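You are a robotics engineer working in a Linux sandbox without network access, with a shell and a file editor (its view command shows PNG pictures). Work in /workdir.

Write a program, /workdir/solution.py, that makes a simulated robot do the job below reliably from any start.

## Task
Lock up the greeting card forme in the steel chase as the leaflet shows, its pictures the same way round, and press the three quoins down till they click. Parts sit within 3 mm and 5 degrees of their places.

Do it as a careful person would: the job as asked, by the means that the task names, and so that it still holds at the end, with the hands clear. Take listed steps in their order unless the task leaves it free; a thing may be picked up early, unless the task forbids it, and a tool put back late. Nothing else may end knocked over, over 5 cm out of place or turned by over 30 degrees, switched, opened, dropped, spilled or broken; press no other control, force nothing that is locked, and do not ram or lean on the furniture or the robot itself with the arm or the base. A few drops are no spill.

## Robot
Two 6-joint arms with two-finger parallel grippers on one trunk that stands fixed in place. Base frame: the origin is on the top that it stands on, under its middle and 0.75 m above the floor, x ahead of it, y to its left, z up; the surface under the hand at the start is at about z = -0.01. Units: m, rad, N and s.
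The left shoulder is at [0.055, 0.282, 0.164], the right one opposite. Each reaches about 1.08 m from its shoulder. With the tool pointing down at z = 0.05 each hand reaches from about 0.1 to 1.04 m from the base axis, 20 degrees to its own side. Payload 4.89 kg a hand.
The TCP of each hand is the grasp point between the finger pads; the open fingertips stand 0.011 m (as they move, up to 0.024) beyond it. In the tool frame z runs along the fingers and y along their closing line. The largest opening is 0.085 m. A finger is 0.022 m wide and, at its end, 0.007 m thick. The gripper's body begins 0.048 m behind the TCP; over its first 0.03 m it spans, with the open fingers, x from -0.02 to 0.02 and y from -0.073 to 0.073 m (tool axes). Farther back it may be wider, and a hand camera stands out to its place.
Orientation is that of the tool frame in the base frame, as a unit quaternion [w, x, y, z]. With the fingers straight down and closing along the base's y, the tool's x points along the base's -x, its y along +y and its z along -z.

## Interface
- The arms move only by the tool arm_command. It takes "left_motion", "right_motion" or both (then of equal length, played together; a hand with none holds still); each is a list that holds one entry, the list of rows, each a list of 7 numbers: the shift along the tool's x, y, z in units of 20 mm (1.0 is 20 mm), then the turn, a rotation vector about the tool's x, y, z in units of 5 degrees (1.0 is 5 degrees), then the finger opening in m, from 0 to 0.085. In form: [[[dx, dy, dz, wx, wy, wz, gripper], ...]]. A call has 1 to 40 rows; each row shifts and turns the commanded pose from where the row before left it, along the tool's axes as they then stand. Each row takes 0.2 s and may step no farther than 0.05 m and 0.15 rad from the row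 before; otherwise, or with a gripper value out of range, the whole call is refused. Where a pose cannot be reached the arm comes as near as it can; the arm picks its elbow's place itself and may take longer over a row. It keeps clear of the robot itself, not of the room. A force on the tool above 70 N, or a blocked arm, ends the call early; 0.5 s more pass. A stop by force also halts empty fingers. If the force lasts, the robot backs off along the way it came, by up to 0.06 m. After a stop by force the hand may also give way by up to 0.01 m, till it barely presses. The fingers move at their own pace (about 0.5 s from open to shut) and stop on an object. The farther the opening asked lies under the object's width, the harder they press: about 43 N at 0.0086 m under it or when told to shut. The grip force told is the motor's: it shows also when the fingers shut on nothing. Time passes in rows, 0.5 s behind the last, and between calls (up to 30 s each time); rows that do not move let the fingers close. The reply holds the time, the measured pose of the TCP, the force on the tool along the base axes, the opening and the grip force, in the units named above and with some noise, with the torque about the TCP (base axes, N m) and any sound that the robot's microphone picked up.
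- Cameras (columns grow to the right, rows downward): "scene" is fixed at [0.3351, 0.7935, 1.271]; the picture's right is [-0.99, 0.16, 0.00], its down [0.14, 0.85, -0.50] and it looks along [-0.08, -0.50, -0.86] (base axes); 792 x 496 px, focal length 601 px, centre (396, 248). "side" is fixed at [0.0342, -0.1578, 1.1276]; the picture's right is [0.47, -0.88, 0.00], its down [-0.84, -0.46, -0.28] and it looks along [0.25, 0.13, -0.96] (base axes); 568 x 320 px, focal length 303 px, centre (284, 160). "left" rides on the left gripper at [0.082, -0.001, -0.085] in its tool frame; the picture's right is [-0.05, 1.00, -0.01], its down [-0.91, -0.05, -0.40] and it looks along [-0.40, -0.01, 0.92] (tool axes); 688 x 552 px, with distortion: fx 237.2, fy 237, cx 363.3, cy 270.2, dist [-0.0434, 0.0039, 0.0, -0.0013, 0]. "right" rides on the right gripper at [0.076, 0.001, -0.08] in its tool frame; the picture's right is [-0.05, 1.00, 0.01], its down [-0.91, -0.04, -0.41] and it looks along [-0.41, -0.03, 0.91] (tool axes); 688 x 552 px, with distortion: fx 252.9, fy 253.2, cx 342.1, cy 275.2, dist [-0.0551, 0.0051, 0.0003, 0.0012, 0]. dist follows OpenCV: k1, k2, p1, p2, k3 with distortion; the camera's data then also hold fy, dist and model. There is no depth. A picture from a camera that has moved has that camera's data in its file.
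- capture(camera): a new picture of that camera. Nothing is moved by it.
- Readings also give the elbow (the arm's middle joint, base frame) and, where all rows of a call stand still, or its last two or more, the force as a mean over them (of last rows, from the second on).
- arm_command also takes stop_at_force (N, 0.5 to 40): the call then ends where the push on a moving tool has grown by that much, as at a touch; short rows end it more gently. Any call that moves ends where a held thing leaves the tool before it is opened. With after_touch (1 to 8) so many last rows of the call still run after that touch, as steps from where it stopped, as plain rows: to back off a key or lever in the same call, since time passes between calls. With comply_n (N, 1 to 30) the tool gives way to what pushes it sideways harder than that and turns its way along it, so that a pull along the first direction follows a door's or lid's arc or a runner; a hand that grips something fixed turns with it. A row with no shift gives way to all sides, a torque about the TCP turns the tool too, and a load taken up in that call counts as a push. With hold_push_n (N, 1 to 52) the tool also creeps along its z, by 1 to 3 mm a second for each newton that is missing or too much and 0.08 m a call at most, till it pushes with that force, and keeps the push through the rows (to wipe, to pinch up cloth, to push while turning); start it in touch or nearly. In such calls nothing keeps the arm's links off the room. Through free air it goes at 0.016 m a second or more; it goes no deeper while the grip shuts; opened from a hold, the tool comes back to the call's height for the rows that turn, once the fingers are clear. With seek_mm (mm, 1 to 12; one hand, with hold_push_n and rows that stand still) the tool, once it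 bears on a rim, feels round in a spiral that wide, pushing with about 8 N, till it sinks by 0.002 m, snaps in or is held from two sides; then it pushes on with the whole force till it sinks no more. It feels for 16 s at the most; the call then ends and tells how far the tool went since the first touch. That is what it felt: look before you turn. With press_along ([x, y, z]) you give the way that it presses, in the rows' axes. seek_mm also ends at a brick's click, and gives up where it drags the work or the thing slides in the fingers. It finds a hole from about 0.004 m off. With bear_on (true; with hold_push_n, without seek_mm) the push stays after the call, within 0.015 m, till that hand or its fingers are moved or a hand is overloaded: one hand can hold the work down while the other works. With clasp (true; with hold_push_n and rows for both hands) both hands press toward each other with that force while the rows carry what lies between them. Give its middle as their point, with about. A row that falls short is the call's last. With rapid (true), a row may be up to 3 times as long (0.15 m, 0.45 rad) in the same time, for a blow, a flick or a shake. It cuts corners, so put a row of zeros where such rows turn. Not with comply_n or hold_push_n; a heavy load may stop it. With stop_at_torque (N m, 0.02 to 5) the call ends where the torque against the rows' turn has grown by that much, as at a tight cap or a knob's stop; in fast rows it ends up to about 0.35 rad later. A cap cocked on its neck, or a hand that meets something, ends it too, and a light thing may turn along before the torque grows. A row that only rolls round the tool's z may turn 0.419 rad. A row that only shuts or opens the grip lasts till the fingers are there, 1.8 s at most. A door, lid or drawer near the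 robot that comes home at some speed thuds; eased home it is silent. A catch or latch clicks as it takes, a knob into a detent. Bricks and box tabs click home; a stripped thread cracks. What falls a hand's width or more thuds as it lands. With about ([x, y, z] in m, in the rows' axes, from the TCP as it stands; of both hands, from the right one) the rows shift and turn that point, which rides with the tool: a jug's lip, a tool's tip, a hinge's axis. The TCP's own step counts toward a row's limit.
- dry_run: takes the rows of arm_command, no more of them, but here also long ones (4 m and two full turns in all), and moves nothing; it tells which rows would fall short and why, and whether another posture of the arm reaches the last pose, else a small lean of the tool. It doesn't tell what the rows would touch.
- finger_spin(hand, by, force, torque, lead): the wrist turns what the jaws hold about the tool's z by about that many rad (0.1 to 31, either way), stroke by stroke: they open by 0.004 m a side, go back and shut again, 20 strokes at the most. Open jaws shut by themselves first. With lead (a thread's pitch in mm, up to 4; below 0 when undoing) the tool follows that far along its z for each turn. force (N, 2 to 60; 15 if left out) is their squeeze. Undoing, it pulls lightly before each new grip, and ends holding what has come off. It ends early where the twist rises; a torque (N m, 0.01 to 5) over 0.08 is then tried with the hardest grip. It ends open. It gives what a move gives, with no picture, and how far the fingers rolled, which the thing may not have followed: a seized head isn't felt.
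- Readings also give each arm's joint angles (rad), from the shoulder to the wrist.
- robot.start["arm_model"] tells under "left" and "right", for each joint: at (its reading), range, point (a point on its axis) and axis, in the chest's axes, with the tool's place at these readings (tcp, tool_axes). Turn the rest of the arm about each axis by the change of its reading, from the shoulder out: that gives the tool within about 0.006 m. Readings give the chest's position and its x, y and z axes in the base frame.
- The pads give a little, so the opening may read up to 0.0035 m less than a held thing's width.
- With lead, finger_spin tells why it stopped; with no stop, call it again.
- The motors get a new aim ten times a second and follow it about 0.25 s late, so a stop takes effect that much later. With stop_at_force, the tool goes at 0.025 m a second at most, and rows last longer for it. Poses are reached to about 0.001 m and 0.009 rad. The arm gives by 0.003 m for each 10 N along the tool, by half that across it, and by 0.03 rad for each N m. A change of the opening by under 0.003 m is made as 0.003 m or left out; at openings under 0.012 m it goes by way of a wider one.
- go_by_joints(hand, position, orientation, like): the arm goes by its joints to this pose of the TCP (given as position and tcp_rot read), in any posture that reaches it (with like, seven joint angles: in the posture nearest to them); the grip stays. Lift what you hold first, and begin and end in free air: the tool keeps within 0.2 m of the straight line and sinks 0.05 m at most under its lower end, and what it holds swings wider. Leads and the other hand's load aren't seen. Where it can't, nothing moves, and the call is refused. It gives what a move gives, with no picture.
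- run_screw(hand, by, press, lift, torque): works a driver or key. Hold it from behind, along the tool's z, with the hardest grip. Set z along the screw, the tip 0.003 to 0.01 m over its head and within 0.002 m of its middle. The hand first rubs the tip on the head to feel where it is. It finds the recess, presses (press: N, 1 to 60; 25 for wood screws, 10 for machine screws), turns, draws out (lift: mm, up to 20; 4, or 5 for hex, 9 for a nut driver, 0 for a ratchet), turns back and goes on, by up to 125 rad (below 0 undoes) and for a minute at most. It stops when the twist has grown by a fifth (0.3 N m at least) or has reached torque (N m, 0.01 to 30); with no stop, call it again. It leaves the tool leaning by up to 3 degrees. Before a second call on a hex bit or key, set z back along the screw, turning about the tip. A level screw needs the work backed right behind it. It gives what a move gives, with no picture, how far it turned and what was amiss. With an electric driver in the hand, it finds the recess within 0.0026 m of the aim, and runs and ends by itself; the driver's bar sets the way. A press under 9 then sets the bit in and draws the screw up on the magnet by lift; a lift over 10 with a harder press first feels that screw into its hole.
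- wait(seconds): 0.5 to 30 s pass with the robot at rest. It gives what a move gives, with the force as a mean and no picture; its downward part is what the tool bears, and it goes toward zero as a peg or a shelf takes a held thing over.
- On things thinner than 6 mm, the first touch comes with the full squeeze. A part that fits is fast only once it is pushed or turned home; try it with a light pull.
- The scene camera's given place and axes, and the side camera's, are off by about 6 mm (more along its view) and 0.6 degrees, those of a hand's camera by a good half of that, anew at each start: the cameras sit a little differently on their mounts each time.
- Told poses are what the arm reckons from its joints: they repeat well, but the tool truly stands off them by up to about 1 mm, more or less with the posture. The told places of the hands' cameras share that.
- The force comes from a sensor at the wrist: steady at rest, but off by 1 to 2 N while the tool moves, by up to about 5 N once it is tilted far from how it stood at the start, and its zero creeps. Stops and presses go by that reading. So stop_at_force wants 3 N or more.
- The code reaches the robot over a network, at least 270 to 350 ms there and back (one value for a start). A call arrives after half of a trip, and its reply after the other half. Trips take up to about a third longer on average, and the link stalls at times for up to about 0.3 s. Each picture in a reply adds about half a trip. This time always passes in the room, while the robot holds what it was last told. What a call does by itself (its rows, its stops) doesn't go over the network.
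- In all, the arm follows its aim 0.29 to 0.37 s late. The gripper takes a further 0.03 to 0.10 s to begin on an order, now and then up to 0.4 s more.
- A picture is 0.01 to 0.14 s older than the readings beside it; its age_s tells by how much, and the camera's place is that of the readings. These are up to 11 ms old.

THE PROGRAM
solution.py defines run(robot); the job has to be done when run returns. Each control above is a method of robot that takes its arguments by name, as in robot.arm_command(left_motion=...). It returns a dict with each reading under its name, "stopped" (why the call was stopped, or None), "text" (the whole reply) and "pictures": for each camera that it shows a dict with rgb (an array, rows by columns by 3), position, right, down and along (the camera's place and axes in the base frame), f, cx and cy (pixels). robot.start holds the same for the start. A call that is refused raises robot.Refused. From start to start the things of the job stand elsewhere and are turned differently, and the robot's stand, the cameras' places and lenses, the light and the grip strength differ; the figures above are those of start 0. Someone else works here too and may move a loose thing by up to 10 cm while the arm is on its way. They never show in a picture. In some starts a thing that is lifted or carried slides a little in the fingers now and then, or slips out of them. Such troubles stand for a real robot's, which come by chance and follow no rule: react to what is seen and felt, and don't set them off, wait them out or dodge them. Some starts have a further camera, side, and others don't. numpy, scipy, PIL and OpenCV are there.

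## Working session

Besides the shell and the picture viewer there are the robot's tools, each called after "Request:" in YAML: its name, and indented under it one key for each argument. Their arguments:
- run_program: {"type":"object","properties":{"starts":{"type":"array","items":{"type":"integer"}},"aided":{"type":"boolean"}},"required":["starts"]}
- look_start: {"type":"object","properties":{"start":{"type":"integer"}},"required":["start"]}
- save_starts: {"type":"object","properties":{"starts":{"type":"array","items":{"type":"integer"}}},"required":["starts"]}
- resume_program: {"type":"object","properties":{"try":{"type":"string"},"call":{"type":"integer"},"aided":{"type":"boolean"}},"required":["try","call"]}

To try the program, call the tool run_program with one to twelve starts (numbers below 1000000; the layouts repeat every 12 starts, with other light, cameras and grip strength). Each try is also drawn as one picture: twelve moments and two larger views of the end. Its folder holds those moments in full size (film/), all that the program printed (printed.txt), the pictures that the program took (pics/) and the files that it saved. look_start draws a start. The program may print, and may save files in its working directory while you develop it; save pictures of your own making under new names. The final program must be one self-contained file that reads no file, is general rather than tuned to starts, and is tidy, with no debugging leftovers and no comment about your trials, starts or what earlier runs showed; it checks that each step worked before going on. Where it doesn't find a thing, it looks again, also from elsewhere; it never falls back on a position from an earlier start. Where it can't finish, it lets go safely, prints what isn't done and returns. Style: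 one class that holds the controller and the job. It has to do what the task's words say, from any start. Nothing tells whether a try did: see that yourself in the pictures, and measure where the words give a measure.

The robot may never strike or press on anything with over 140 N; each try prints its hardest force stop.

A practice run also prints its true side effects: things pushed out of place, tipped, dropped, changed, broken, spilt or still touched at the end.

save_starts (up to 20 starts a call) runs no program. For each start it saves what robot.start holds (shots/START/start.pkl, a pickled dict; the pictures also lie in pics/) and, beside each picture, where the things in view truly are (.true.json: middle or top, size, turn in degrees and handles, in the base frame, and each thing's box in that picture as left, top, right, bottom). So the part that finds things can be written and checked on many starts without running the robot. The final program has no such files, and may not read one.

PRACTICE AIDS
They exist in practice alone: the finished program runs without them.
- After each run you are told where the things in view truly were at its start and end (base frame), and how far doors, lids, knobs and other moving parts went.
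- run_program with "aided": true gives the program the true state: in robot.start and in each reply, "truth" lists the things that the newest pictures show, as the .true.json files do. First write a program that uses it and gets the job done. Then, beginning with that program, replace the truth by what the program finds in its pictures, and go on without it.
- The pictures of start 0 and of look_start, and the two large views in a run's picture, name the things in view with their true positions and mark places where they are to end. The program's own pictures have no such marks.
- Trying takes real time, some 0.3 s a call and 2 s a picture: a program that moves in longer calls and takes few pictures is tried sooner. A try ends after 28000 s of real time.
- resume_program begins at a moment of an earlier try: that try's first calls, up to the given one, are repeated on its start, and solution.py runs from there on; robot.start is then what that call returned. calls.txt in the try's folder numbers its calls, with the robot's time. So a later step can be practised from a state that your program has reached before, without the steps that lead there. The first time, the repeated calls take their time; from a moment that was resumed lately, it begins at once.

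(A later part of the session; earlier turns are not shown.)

```bash
cd /workdir && cat dev/p1*.py dev/p2*.py
```

```text
# ---------------------------------------------------------------- arms
# A stance fixes one arm: (swing of the shoulder, reach and height of the wrist, pitch and
# roll of the tool, last joint). The right arm is treated as the mirror image of the left.

SHOULDER = np.array([0.06, 0.42, 0.164])
UPPER_ARM, FOREARM, WRIST, HAND, ASIDE = 0.425, 0.392, 0.1, 0.242, 0.134
STANCE_WEIGHT = np.array([0.5, 1.0, 1.0, 0.3, 0.3, 0.12])


def stance_of(hand, position, axes):
    """Inverse kinematics, for one tool pose or many."""
    mirror = np.array([1.0, SIDE[hand], 1.0])
    axes = axes * mirror[:, None] * mirror
    wrist = position * mirror - HAND * axes[..., 2]
    x, y = wrist[..., 0] - SHOULDER[0], wrist[..., 1] - SHOULDER[1]
    reach = np.sqrt(np.maximum(x * x + y * y - ASIDE ** 2, 0))
    swing = wrap(np.arctan2(y, x) + np.arctan2(ASIDE, reach))
    local = turn(2, -swing) @ axes @ tool_axes(0)
    pitch = np.arctan2(local[..., 0, 2], local[..., 2, 2])
    roll = -np.arcsin(np.clip(local[..., 1, 2], -1, 1))
    rest = turn(0, -roll) @ turn(1, -pitch) @ local
    last = np.arctan2(rest[..., 1, 0], rest[..., 0, 0])
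    return np.stack(np.broadcast_arrays(swing, reach, wrist[..., 2], pitch, roll, last), -1)


def pose_of(hand, stance):
    """Forward kinematics, for one stance or many."""
    swing, reach, height, pitch, roll, last = np.moveaxis(np.asarray(stance, float), -1, 0)
    plane = turn(2, swing)
    axes = plane @ turn(1, pitch) @ turn(0, roll) @ tool_axes(last)
    wrist = SHOULDER + plane[..., 0] * reach[..., None] - plane[..., 1] * ASIDE
    wrist[..., 2] = height
    mirror = np.array([1.0, SIDE[hand], 1.0])
    return (wrist + HAND * axes[..., 2]) * mirror, axes * mirror[:, None] * mirror


def chain(a, b, radius, count):
    """Balls (x, y, z, radius) in a row from a to b."""
    a, b = np.broadcast_arrays(np.asarray(a, float), np.asarray(b, float))
    centres = a[..., None, :] + (b - a)[..., None, :] * np.linspace(0, 1, count)[:, None]
    return np.concatenate([centres, np.full(centres.shape[:-1] + (1,), radius)], -1)


MAST = np.vstack([chain([0, 0, 0.0], [0, 0, 0.05], 0.06, 3),
                  chain([-0.13, 0, 0.1], [0.045, 0, 0.1], 0.034, 8),
                  chain([0, 0, 0.12], [-0.19, 0, 0.9], 0.03, 24)])


def gripper_balls(opening):
    """Balls that cover the gripper, in the tool's frame; the last four cover the fingertips."""
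    half, tip = opening / 2, tip_length(opening)
    jaw = [(0.018, -0.075, 0.028), (0.053, -0.072, 0.021), (0.036 + half / 2, tip - 0.072, 0.02),
           (half + 0.016, tip - 0.052, 0.02), (half + 0.008, tip - 0.03, 0.014), (half + 0.004, tip - 0.011, 0.011)]
    return np.vstack([chain([0, 0, -HAND - 0.02], [0, 0, -0.115], 0.042, 7),
                      [[0.078, 0, -0.097, 0.03], [0.05, 0, -0.11, 0.02], [-0.044, 0, -0.1, 0.03]],
                      [[0, side * y, z, radius] for y, z, radius in jaw for side in (-1, 1)]])


def finger_points(opening):
    """Points on the fingers' surfaces, in the tool's frame."""
    profile = ((0, 7.5), (3, 7.5), (6, 8), (7.5, 13), (11, 15), (15, 17), (20, 17), (28, 18), (36, 20))
    return np.array([[x * MM, side * (opening / 2 + share * thickness * MM), tip_length(opening) - height * MM]
                     for height, thickness in profile for side in (-1, 1) for share in (0, 0.5, 1)
                     for x in ((-11, 11) if share == 0.5 else (-11, -5.5, 0, 5.5, 11))])


def carried(local, position, axes):
    """Points or balls of the tool's frame in the base frame, for one tool pose or many."""
    moved = position[..., None, :] + local[:, :3] @ np.swapaxes(axes, -1, -2)
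    return np.concatenate([moved, np.broadcast_to(local[:, 3:], moved.shape[:-1] + (local.shape[1] - 3,))], -1)


def arm_balls(hand, stances, opening):
    """Balls that cover an arm in each stance, and whether the joints allow that stance."""
    swing, reach, height, pitch, roll, last = stances.T
    plane = turn(2, swing)
    mirror = np.array([1.0, SIDE[hand], 1.0])

    def at(ahead, aside, above):
        local = np.stack(np.broadcast_arrays(ahead, aside, above, swing)[:3], -1)
        return (SHOULDER + np.einsum("nij,nj->ni", plane, local)) * mirror

    x, z = reach - WRIST * np.cos(pitch), height - SHOULDER[2] + WRIST * np.sin(pitch)
    span = np.maximum(np.hypot(x, z), MM)
    cosine = (UPPER_ARM ** 2 + span ** 2 - FOREARM ** 2) / (2 * UPPER_ARM * span)
    lift = np.arctan2(x, z) - np.arccos(np.clip(cosine, -1, 1))
    ex, ez = UPPER_ARM * np.sin(lift), UPPER_ARM * np.cos(lift)
    allowed = ((span > 0.135) & (span < 0.803) & (lift > -1.55) & (reach > 0.08)
               & (abs(swing) < 2.9) & (abs(last) < 3.0) & (abs(roll) < 1.15))
    position, axes = pose_of(hand, stances)
    wrist = position - HAND * axes[..., 2]
    knee = at(x, -ASIDE, z)
    return Record(
        allowed=allowed, position=position, axes=axes,
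        root=np.concatenate([chain(at(0, 0, -0.16), at(0, 0, -0.13), 0.076, 2),
                             chain(at(0, 0, -0.09), at(0, 0, 0.032), 0.066, 4),
                             chain(at(0, -0.04, 0), at(0, -0.165, 0), 0.066, 4),
                             chain(at(0, -0.138, 0), at(ex, -0.138, ez), 0.054, 11)], 1),
        elbow=chain(at(ex, -0.16, ez), at(ex, -0.007, ez), 0.066, 5),
        forearm=chain(at(ex, -0.007, ez), at(x, -0.007, z), 0.044, 12),
        wrist=np.concatenate([chain(at(x, 0.012, z), knee, 0.045, 5),
                              chain(knee - 0.2 * (wrist - knee), wrist, 0.045, 5)], 1),
        hand=carried(gripper_balls(opening), position, axes))


def all_balls(arm):
    return np.concatenate([arm.root, arm.elbow, arm.forearm, arm.wrist, arm.hand], 1)


def gap(a, b):
    """Least distance between two sets of balls, for each stance."""
    p, q = a[..., :3], b[..., :3]
    square = (p * p).sum(-1)[..., None] + (q * q).sum(-1)[..., None, :] - 2 * p @ np.swapaxes(q, -1, -2)
    return (np.sqrt(np.maximum(square, 0)) - a[..., 3:] - b[..., None, :, 3]).min((-1, -2))


def own_gap(arm):
    """Clearance of an arm from itself and from the mast."""
    outer = np.concatenate([arm.forearm[:, 7:], arm.wrist, arm.hand], 1)
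    return np.minimum.reduce([gap(outer[:, 5:], arm.root), gap(outer[:, :5], arm.root[:, :10]),
                              gap(arm.hand[:, 4:], arm.forearm), gap(all_balls(arm), MAST) + 0.01])


def between(a, b, step=0.012):
    count = int(np.ceil(abs((b - a) * STANCE_WEIGHT).sum() / step)) + 1
    return np.linspace(a, b, max(count, 2))


def find_route(start, goal, is_free, rng):
    """Stances from start to goal whose straight links are free, or None."""
    def linked(a, b):
        return is_free(between(a, b, 0.08)).all() and is_free(between(a, b)).all()

    def length(route):
        return sum(norm((b - a) * STANCE_WEIGHT) for a, b in zip(route, route[1:]))

    if linked(start, goal):
        return [start, goal]
    trees = [[[start]], [[goal]]]
    routes = []
    for attempt in range(900):
        mine, theirs = trees[attempt % 2], trees[1 - attempt % 2]
        spread = np.array([0.4, 0.15, 0.12, 0.0, 0.0, 0.5]) * rng.uniform(0.3, 1.5)
        share = rng.uniform(size=6)
        share[4] = share[3]
        aim = start + (goal - start) * share + rng.normal(size=6) * spread + [0, 0, 0.06, 0, 0, 0]
        branch = min(mine, key=lambda b: norm((b[-1] - aim) * STANCE_WEIGHT))
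        steps = between(branch[-1], aim)
        reached = np.argmin(np.append(is_free(steps), False))
        if reached < 4:
            continue
        branch = branch + [steps[reached - 2]]
        mine.append(branch)
        near = min(theirs, key=lambda b: norm((b[-1] - branch[-1]) * STANCE_WEIGHT))
        for other in (theirs[0], near):
            if linked(branch[-1], other[-1]):
                routes.append((branch + other[::-1])[::1 - 2 * (attempt % 2)])
                break
        if len(routes) >= 5:
            break
    if not routes:
        return None
    route, short = min(routes, key=length), [start]
    while len(route) > 1:
        far = next(i for i in range(len(route) - 1, 0, -1) if i == 1 or linked(route[0], route[i]))
        route = route[far:]
        short.append(route[0])
    return short


# ---------------------------------------------------------------- pictures

CORNERS = np.array([[-1, -1], [1, -1], [1, 1], [-1, 1]]) / 2


def make_view(picture):
    """A picture with its camera as told; mount_camera corrects that place."""
    axes = Rotation.from_matrix(np.array([picture[k] for k in ("right", "down", "along")]).T).as_matrix()
    position = np.array(picture["position"], float)
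    image = np.asarray(picture["rgb"], np.float32) / 255
    lens = np.array([[picture["f"], 0, picture["cx"]],
                     [0, picture.get("fy", picture["f"]), picture["cy"]], [0, 0, 1]], float)
    return Record(image=image, lens=lens, dist=np.array(picture.get("dist", np.zeros(5)), float),
                  told=(position, axes), position=position, axes=axes,
                  clear=np.ones(image.shape[:2], np.uint8))


def mount_camera(view, mount):
    """Applies a mount error (shift and turn in the camera's axes) to the told place."""
    position, axes = view.told
    view.position, view.axes = position + axes @ mount[:3], axes @ from_rotvec(mount[3:])


def project(view, points):
    """Pixels of base-frame points; those far outside the lens's field land off the picture."""
    local = (points - view.position) @ view.axes
    depth = np.maximum(local[..., 2], norm(local[..., :2]) / 2.6 + 1e-6)
    x, y = local[..., 0] / depth, local[..., 1] / depth
    k1, k2, p1, p2, k3 = view.dist
    r2 = np.minimum(x * x + y * y, 4.0)
    radial = 1 + r2 * (k1 + r2 * (k2 + r2 * k3))
    bent = np.stack([x * radial + 2 * p1 * x * y + p2 * (r2 + 2 * x * x),
                     y * radial + 2 * p2 * x * y + p1 * (r2 + 2 * y * y)], -1)
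    return bent * np.diag(view.lens)[:2] + view.lens[:2, 2]


def rays(view, pixels):
    flat = cv2.undistortPoints(np.asarray(pixels, float).reshape(-1, 1, 2), view.lens, view.dist)[:, 0]
    directions = np.c_[flat, np.ones(len(flat))] @ view.axes.T
    return directions / norm(directions)[:, None]


def sample(image, pixels, mode=cv2.INTER_LINEAR):
    """Values of an image at any array of pixels; zero outside it."""
    flat = np.asarray(pixels, np.float32).reshape(-1, 2)
    padded = np.resize(flat, (len(flat) // 1024 + 1, 1024, 2))
    values = cv2.remap(image, padded, None, mode).reshape((-1,) + image.shape[2:])
    return values[:len(flat)].reshape(np.shape(pixels)[:-1] + image.shape[2:])


def in_sight(view, pixels):
    return sample(view.clear, pixels, cv2.INTER_NEAREST) > 0


def mask_robot(view, position, axes, opening, balls):
    """Marks the pixels that show this hand's fingers or any other part of the robot."""
    height, width = view.clear.shape
    grid = np.stack(np.meshgrid(np.arange(1.5, width, 4), np.arange(1.5, height, 4)), -1)
    offsets = balls[:, :3] - view.position
    along = rays(view, grid) @ offsets.T
    hit = ((along > 0) & ((offsets ** 2).sum(1) - along ** 2 < balls[:, 3] ** 2)).any(1)
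    hidden = cv2.resize(hit.reshape(grid.shape[:2]).astype(np.uint8), (width, height))
    half, tip = opening / 2, tip_length(opening)
    blocks = [((-0.011, 0.011), (half, half + 0.008), (tip, tip - 0.038)),
              ((-0.009, 0.009), (half, half + 0.015), (tip - 0.006, tip - 0.038)),
              ((-0.018, 0.018), (half - 0.002, half + 0.032), (tip - 0.039, tip - 0.06)),
              ((-0.02, 0.02), (half / 2, 0.075), (tip - 0.06, -0.085)),
              ((-0.02, 0.035), (0, 0.075), (-0.06, -0.09))]
    for block, side in itertools.product(blocks, (-1, 1)):
        corners = position + (np.array(list(itertools.product(*block))) * [1, side, 1]) @ axes.T
        cv2.fillConvexPoly(hidden, cv2.convexHull(project(view, corners).astype(np.int32)), 1)
    hidden[[0, -1]] = hidden[:, [0, -1]] = 1
    view.clear = 1 - cv2.dilate(hidden, np.ones((7, 7), np.uint8))


def plan_grid(centre, half_size, cell, yaw=0.0):
    """Base-frame points of a level grid; its first index runs along yaw."""
    steps = [np.arange(-round(half / cell), round(half / cell) + 1) * cell for half in half_size]
    x, y = np.meshgrid(*steps, indexing="ij")
    return centre + np.stack([x, y, 0 * x], -1) @ turn(2, yaw).T


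def plan_picture(view, points):
    """The colours that a view shows at these points, and which of them it sees."""
    pixels = project(view, points)
    return sample(view.image, pixels), in_sight(view, pixels)


def trace_edges(view, points, directions, reach, lighter_left=False):
    """For points on model edges: the picture's nearest strong edge, its normal and strength.

    With lighter_left only edges that are lighter on the left of their direction count.
    """
    pixels = project(view, points)
    tangents = project(view, points + MM * directions) - pixels
    tangents /= norm(tangents)[:, None] + 1e-9
    normals = np.c_[tangents[:, 1], -tangents[:, 0]]
    steps = np.arange(-reach - 2, reach + 2.1, 0.5)
    places = pixels[:, None] + steps[:, None] * normals[:, None]
    profile = sum(sample(view.image, places + k * tangents[:, None]) for k in (-1.5, -0.5, 0.5, 1.5)) / 4
    slope = ndimage.gaussian_filter1d(profile, 1.2, axis=1, order=1, mode="nearest") * 2
    slope = np.maximum(slope.mean(-1), 0) if lighter_left else norm(slope)
    best = np.argmax((slope * np.exp(-0.5 * (steps / reach) ** 2))[:, 3:-3], 1) + 3
    rows = np.arange(len(points))
    for _ in range(2):
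        best += np.argmax([slope[rows, best + k] for k in (-1, 0, 1)], 0) - 1
    before, peak, after = (slope[rows, best + k] for k in (-1, 0, 1))
    shift = steps[best] + 0.25 * np.clip((after - before) / (2 * peak - before - after + 1e-9), -1, 1)
    found = pixels + shift[:, None] * normals
    good = in_sight(view, found + 2 * normals) & in_sight(view, found - 2 * normals) & in_sight(view, pixels)
    return found, normals, peak * (good & (peak >= np.maximum(before, after)))
```

```bash
cd /workdir && cat dev/p5*.py; sed -n 1,16p dev/p3*.py
```

```text
# ---------------------------------------------------------------- finding things
# Parts and obstacles are boxes: records with a centre, axes and a size.

LYING = np.diag([0.02, 0.02, 0, 0, 0, 0.5])[[0, 1, 5]]


def make_box(centre, axes, size, **more):
    return Record(centre=np.array(centre, float), axes=axes, size=np.array(size, float), **more)


def on_box(box, shares):
    """Base-frame points from shares of the box's size, counted from its centre."""
    return box.centre + (shares * box.size) @ box.axes.T


def box_distance(box, points):
    """Distance of points from a box, below zero inside it."""
    flat = np.reshape(points, (-1, 3))
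    beyond = abs(box.axes.T @ flat.T - (box.centre @ box.axes)[:, None]) - box.size[:, None] / 2
    distance = np.sqrt((np.maximum(beyond, 0) ** 2).sum(0)) + np.minimum(beyond.max(0), 0)
    return distance.reshape(np.shape(points)[:-1])


def behind(boxes, eye, points):
    """Which points one of the boxes hides from the eye."""
    hidden = np.zeros(points.shape[:-1], bool)
    for box in boxes:
        start, sight = (eye - box.centre) @ box.axes, (points - eye) @ box.axes + 1e-12
        middle, half = -start / sight, abs(box.size / 2 / sight)
        enters, leaves = (middle - half).max(-1), (middle + half).min(-1)
        hidden |= (enters < leaves) & (enters < 0.985) & (leaves > 0)
    return hidden


def colours(view, points):
    """Hue, saturation and value at these points, with the table's grey as white."""
    image, seen = plan_picture(view, points)
    return cv2.cvtColor(image / view.white, cv2.COLOR_RGB2HSV), seen


def likeness(kind, hsv):
    """How well colours suit a kind of part, from 0 to 1."""
    off = hsv - kind.colour.mean(1)
    off[..., 0] = wrap(off[..., 0], 360)
    return np.clip(1 - ((abs(off) - np.ptp(kind.colour, axis=1) / 2) / np.float32([8, 0.1, 0.4])).max(-1), 0, 1)


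def outline(view, part):
    """Shares along a part's outline side by side, their directions, and each wall's width in pixels."""
    along = np.roll(CORNERS, -1, 0) - CORNERS
    flat = CORNERS[:, None] + along[:, None] * np.linspace(0.14, 0.86, 12)[:, None]
    top, foot = (np.c_[flat.reshape(-1, 2), np.full(48, share)] for share in part.kind.band)
    directions = np.repeat(np.c_[along, np.zeros(4)], 12, 0)
    facing = (np.cross(directions, UP) @ part.axes.T * (view.position - on_box(part, top))).sum(1) > 0
    width = norm(project(view, on_box(part, top)) - project(view, on_box(part, foot))) * facing
    return np.where(facing[:, None], foot, top), directions, width


def standard(values, seen, blur):
    """The seen values of a face as a unit vector, smoothed and rid of broad glare."""
    fine, broad = (cv2.GaussianBlur(np.float64(values * seen), None, sigma)[seen]
                   / cv2.GaussianBlur(np.float64(seen), None, sigma)[seen] for sigma in (blur, 4 + 2 * blur))
    return (fine - broad) / np.hypot(norm(fine - broad), 0.015 * norm(fine) + 1e-9)


def fit_part(view, guess, blockers=(), freedom=LYING, passes=4):
    """Fits a part to its outline and picture. Rows of freedom are the shifts and turns allowed.

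    The result tells how much of the part is in sight and, as a score up to 1, how well it fits.
    """
    kind = guess.kind

    def moved(values):
        twist = values @ freedom
        return make_box(guess.centre + twist[:3], from_rotvec(twist[3:]) @ guess.axes, guess.size, kind=kind)

    def visible(points):
        return in_sight(view, project(view, points)) & ~behind(blockers, view.position, points)

    def picture_errors(part):
        green = sample(view.image, project(view, on_box(part, kind.spots)))[..., 1]
        return standard(green, seen, blur) - wanted

    def edge_errors(part):
        return ((project(view, on_box(part, shares)) - found) * normals).sum(1)

    def misfit(values):
        part = moved(values)
        errors = [weights * np.arctan(edge_errors(part) / (0.4 * reach)), values]
        return np.concatenate(errors + ([] if kind.face is None else [20 * picture_errors(part)]))

    values = np.zeros(len(freedom))
    part = moved(values)
    pixel = norm(part.centre - view.position) / view.lens[0, 0]
    for span, blur in ((7 * MM, 4.0), (4 * MM, 2.5), (2 * MM, 1.5), (MM, 1.0))[-passes:]:
        seen = visible(on_box(part, kind.spots))
        if seen.mean() < 0.15:
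            return Record(**vars(part), score=0.0, sight=0.0)
        reach = max(1.5, span / pixel)
        wanted = None if kind.face is None else standard(kind.face, seen, np.hypot(blur, 0.6 * pixel / MM))
        shares, directions, width = outline(view, part)
        found, normals, strength = trace_edges(view, on_box(part, shares), directions @ part.axes.T, reach)
        open_view = visible(on_box(part, shares))
        sharp = np.clip(strength / (0.04 * view.white.mean()) - 0.5, 0, 1) * open_view
        weights = sharp * np.where(width > 0.7, 0.5, 1.0)
        values = least_squares(misfit, values, xtol=1e-3, ftol=1e-3, max_nfev=6,
                               jac=lambda v: approx_fprime(v, misfit, 0.01)).x
        part = moved(values)
    agree = sharp * (abs(edge_errors(part)) < 0.7 + 0.6 * MM / pixel + np.minimum(width, 1.5))
    sides = (agree.reshape(4, -1).sum(1) + 0.5) / (open_view.reshape(4, -1).sum(1) + 1)
    like = likeness(kind, colours(view, on_box(part, kind.spots))[0])[seen]
    if kind.face is None:
        part.score = np.sqrt(like.mean()) * (sides.mean() + sides.min()) / 2
    else:
        match = max(0, 1 - (picture_errors(part) ** 2).sum() / 2)
        part.score = match * np.sqrt(min(1, 2 * like.mean()) * (0.4 + 0.6 * sides.mean()))
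    part.sight = min(seen.mean(), open_view.mean())
    return part


def fit_near(view, guess, blockers=()):
    """The best fit of a lying part near a guess, also in turns that its outline hardly tells apart."""
    def better(best, shift, angle, passes):
        start = make_box(guess.centre + guess.axes @ shift, turn(2, angle) @ guess.axes, guess.size, kind=guess.kind)
        other = fit_part(view, start, blockers, passes=passes)
        return other if other.score > best.score + 0.02 else best

    best = fit_part(view, guess, blockers, passes=2)
    if best.sight and best.score < 0.85:
        best = better(best, np.zeros(3), 0, 4)
    guess = best
    for angle in [np.pi] if best.kind.ways == 1 else [0.5, -0.5] if best.kind is COIN_DIE else []:
        if 0.3 < best.score < 0.92:
            best = better(best, np.zeros(3), angle, 3)
    return best


def peaks(strength, floor, count):
    spots = np.argwhere((strength == cv2.dilate(strength, np.ones((9, 9)))) & (strength > floor))
    return spots[np.argsort(-strength[tuple(spots.T)])[:count]]


def best_turn(like, spot, size, slant):
    """The shift (in cells) and turn at which a box covers the patch at a spot best, and how well."""
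    radius, travel = int(norm(size) / 2 + norm(slant)) + 4, int(size.max() / 2) + 2
    patch = cv2.getRectSubPix(like, (2 * (radius + travel) + 1,) * 2, (float(spot[1]), float(spot[0])))
    best = (-1, None, None)
    for yaw in np.linspace(0, np.pi, int(12 + 0.6 * size.max()), endpoint=False):
        top = (CORNERS * size) @ turn(2, yaw)[:2, :2].T + radius
        inside = np.zeros((2 * radius + 1,) * 2, np.float32)
        cv2.fillConvexPoly(inside, cv2.convexHull(np.int32(np.r_[top, top + slant][:, ::-1] * 16)), 1, shift=4)
        ring = cv2.dilate(inside, np.ones((7, 7))) - inside
        cover = cv2.matchTemplate(patch, inside / inside.sum() - ring / ring.sum(), cv2.TM_CCORR)
        if cover.max() > best[0]:
            best = (cover.max(), np.array(np.unravel_index(cover.argmax(), cover.shape)) - travel, yaw)
    return best


def spot_parts(view, kinds, scale, level, blockers, known=()):
    """Parts of these kinds that a view shows standing at this level, other than the known ones."""
    cell, height = 2 * MM, view.position[2] - level
    radius = min(1.3 * height, 0.5)
    grid = plan_grid(view.position + UP * (0.02 - height), (radius, radius), cell)
    hsv, usable = colours(view, grid)
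    usable[usable] = ~behind(blockers, view.position, grid[usable] - (view.position - grid[usable]) * 0.02 / height)
    parts = []
    for kind in kinds:
        size = kind.size * scale
        like = likeness(kind, hsv) * usable
        if kind is COIN_DIE:
            ring = cv2.resize(kind.face, (11, 11), interpolation=cv2.INTER_AREA)
            strength = np.pad(cv2.matchTemplate(hsv[..., 2].copy(), ring, cv2.TM_CCOEFF_NORMED), 5) * like - 0.45
        else:
            blur = 0.3 * size[:2].min() / cell
            strength = cv2.GaussianBlur(like, None, blur) - cv2.GaussianBlur(like, None, 2.5 * blur)
        tried = []
        for spot in peaks(strength, 0.12, 30):
            point = grid[tuple(spot)]
            if len(tried) > 8 or any(box_distance(box, point) < 0.01 for box in [*tried, *known]):
                continue
            slant = (view.position - point)[:2] / height * size[2] * np.ptp(kind.band)
            cover, shift, yaw = (1, np.zeros(2), 0) if kind is COIN_DIE else best_turn(
                like, spot, size[:2] / cell, slant / cell)
            sight = (point + np.r_[shift * cell, 0] - view.position) * (height - size[2]) / (height - 0.02)
            guess = make_box(view.position + sight - UP * size[2] / 2, turn(2, yaw), size, kind=kind)
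            tried.append(guess)
            if cover > 0.25 and all(part.score < 0.85 or box_distance(part, guess.centre) > 0 for part in parts):
                parts.append(fit_near(view, guess, blockers))
    return parts


def find_leaflet(views, chase):
    """The leaflet on its easel beyond the chase, from the light edge at its foot, or None."""
    cell, best = 3 * MM, (0, None)
    for yaw in chase.yaw + np.radians(np.arange(-24, 25)):
        grid = plan_grid(chase.centre + turn(2, yaw) @ [0.26, 0, 0], (0.14, 0.5), cell, yaw)
        total, count = 0, 0
        for view in views:
            image, seen = plan_picture(view, grid)
            light = np.log(image.mean(-1) + 0.01)
            both = seen[3:] & seen[:-3]
            total, count = total + np.clip(light[3:] - light[:-3], 0, 0.2) * both, count + both
        running = np.cumsum((total - 0.13 * count) / np.maximum(count, 1), 1)
        for cells in range(110, 170, 2):
            score = running[:, cells:] - running[:, :-cells]
            if score.max() > best[0]:
                row, column = np.unravel_index(score.argmax(), score.shape)
                best = (score.max(), grid[row + 1, column + cells // 2], yaw, cells * cell)
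    if best[0] < 2:
        return None
    _, foot, yaw, width = best
    axes = turn(2, yaw) @ turn(1, np.radians(30))
    size = np.array([0.16, width + 0.016, 0.72 * width + 0.01])
    return make_box(foot + axes @ (size * [0.5, 0, 0.5]) - UP * BED_THICKNESS, axes, size)


def find_cartons(views, level, known):
    """Boxes round the large cardboard-coloured patches that no known thing explains."""
    cell, height = 5 * MM, 0.11
    grid = plan_grid(np.array([0.35, 0, level + 0.03]), (0.5, 0.8), cell)
    votes, count = 0, 0
    for view in views:
        hsv, seen = colours(view, grid)
        seen &= ~behind(known, view.position, grid - (view.position - grid) * 0.1)
        tan = np.uint8((likeness(STICK, hsv) > 0.7) & seen)
        tan = cv2.morphologyEx(tan, cv2.MORPH_OPEN, np.ones((3, 3)))
        filled = np.zeros_like(tan)
        for patch in cv2.findContours(tan, cv2.RETR_EXTERNAL, cv2.CHAIN_APPROX_SIMPLE)[0]:
            if cv2.contourArea(patch) * cell ** 2 > 0.008:
                cv2.fillConvexPoly(filled, cv2.convexHull(patch), 1)
        votes, count = votes + filled * seen, count + seen
    cartons = []
    agreed = np.uint8((votes > 0.7 * count) & (votes > 1))
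    for patch in cv2.findContours(agreed, cv2.RETR_EXTERNAL, cv2.CHAIN_APPROX_SIMPLE)[0]:
        middle, size, angle = cv2.minAreaRect(np.float32(grid[patch[:, 0, 1], patch[:, 0, 0], :2]))
        if min(size) > 0.06:
            cartons.append(make_box([*middle, level + height / 2], turn(2, np.radians(angle)), [*size, height]))
    return cartons


# ---------------------------------------------------------------- the chase
# Chase frame: origin in the middle of its bed, x toward the leaflet's top, y to its left.
# Its measures, and those of the parts, are multiplied by a scale that is found on the spot.

BED = np.array([148, 212]) * MM
RIM_WIDTH, RIM_HEIGHT, BED_THICKNESS = 14 * MM, 14.8 * MM, 5 * MM


def spot_chase(views):
    """Rough place of the dark frame with a light bed, and how well it fits."""
    cell = 4 * MM
    grid = plan_grid(np.array([0.32, 0, 0.014]), (0.34, 0.55), cell)
    total, count = 0, 0
    for view in views:
        image, seen = plan_picture(view, grid)
        grey = image.mean(-1)
```

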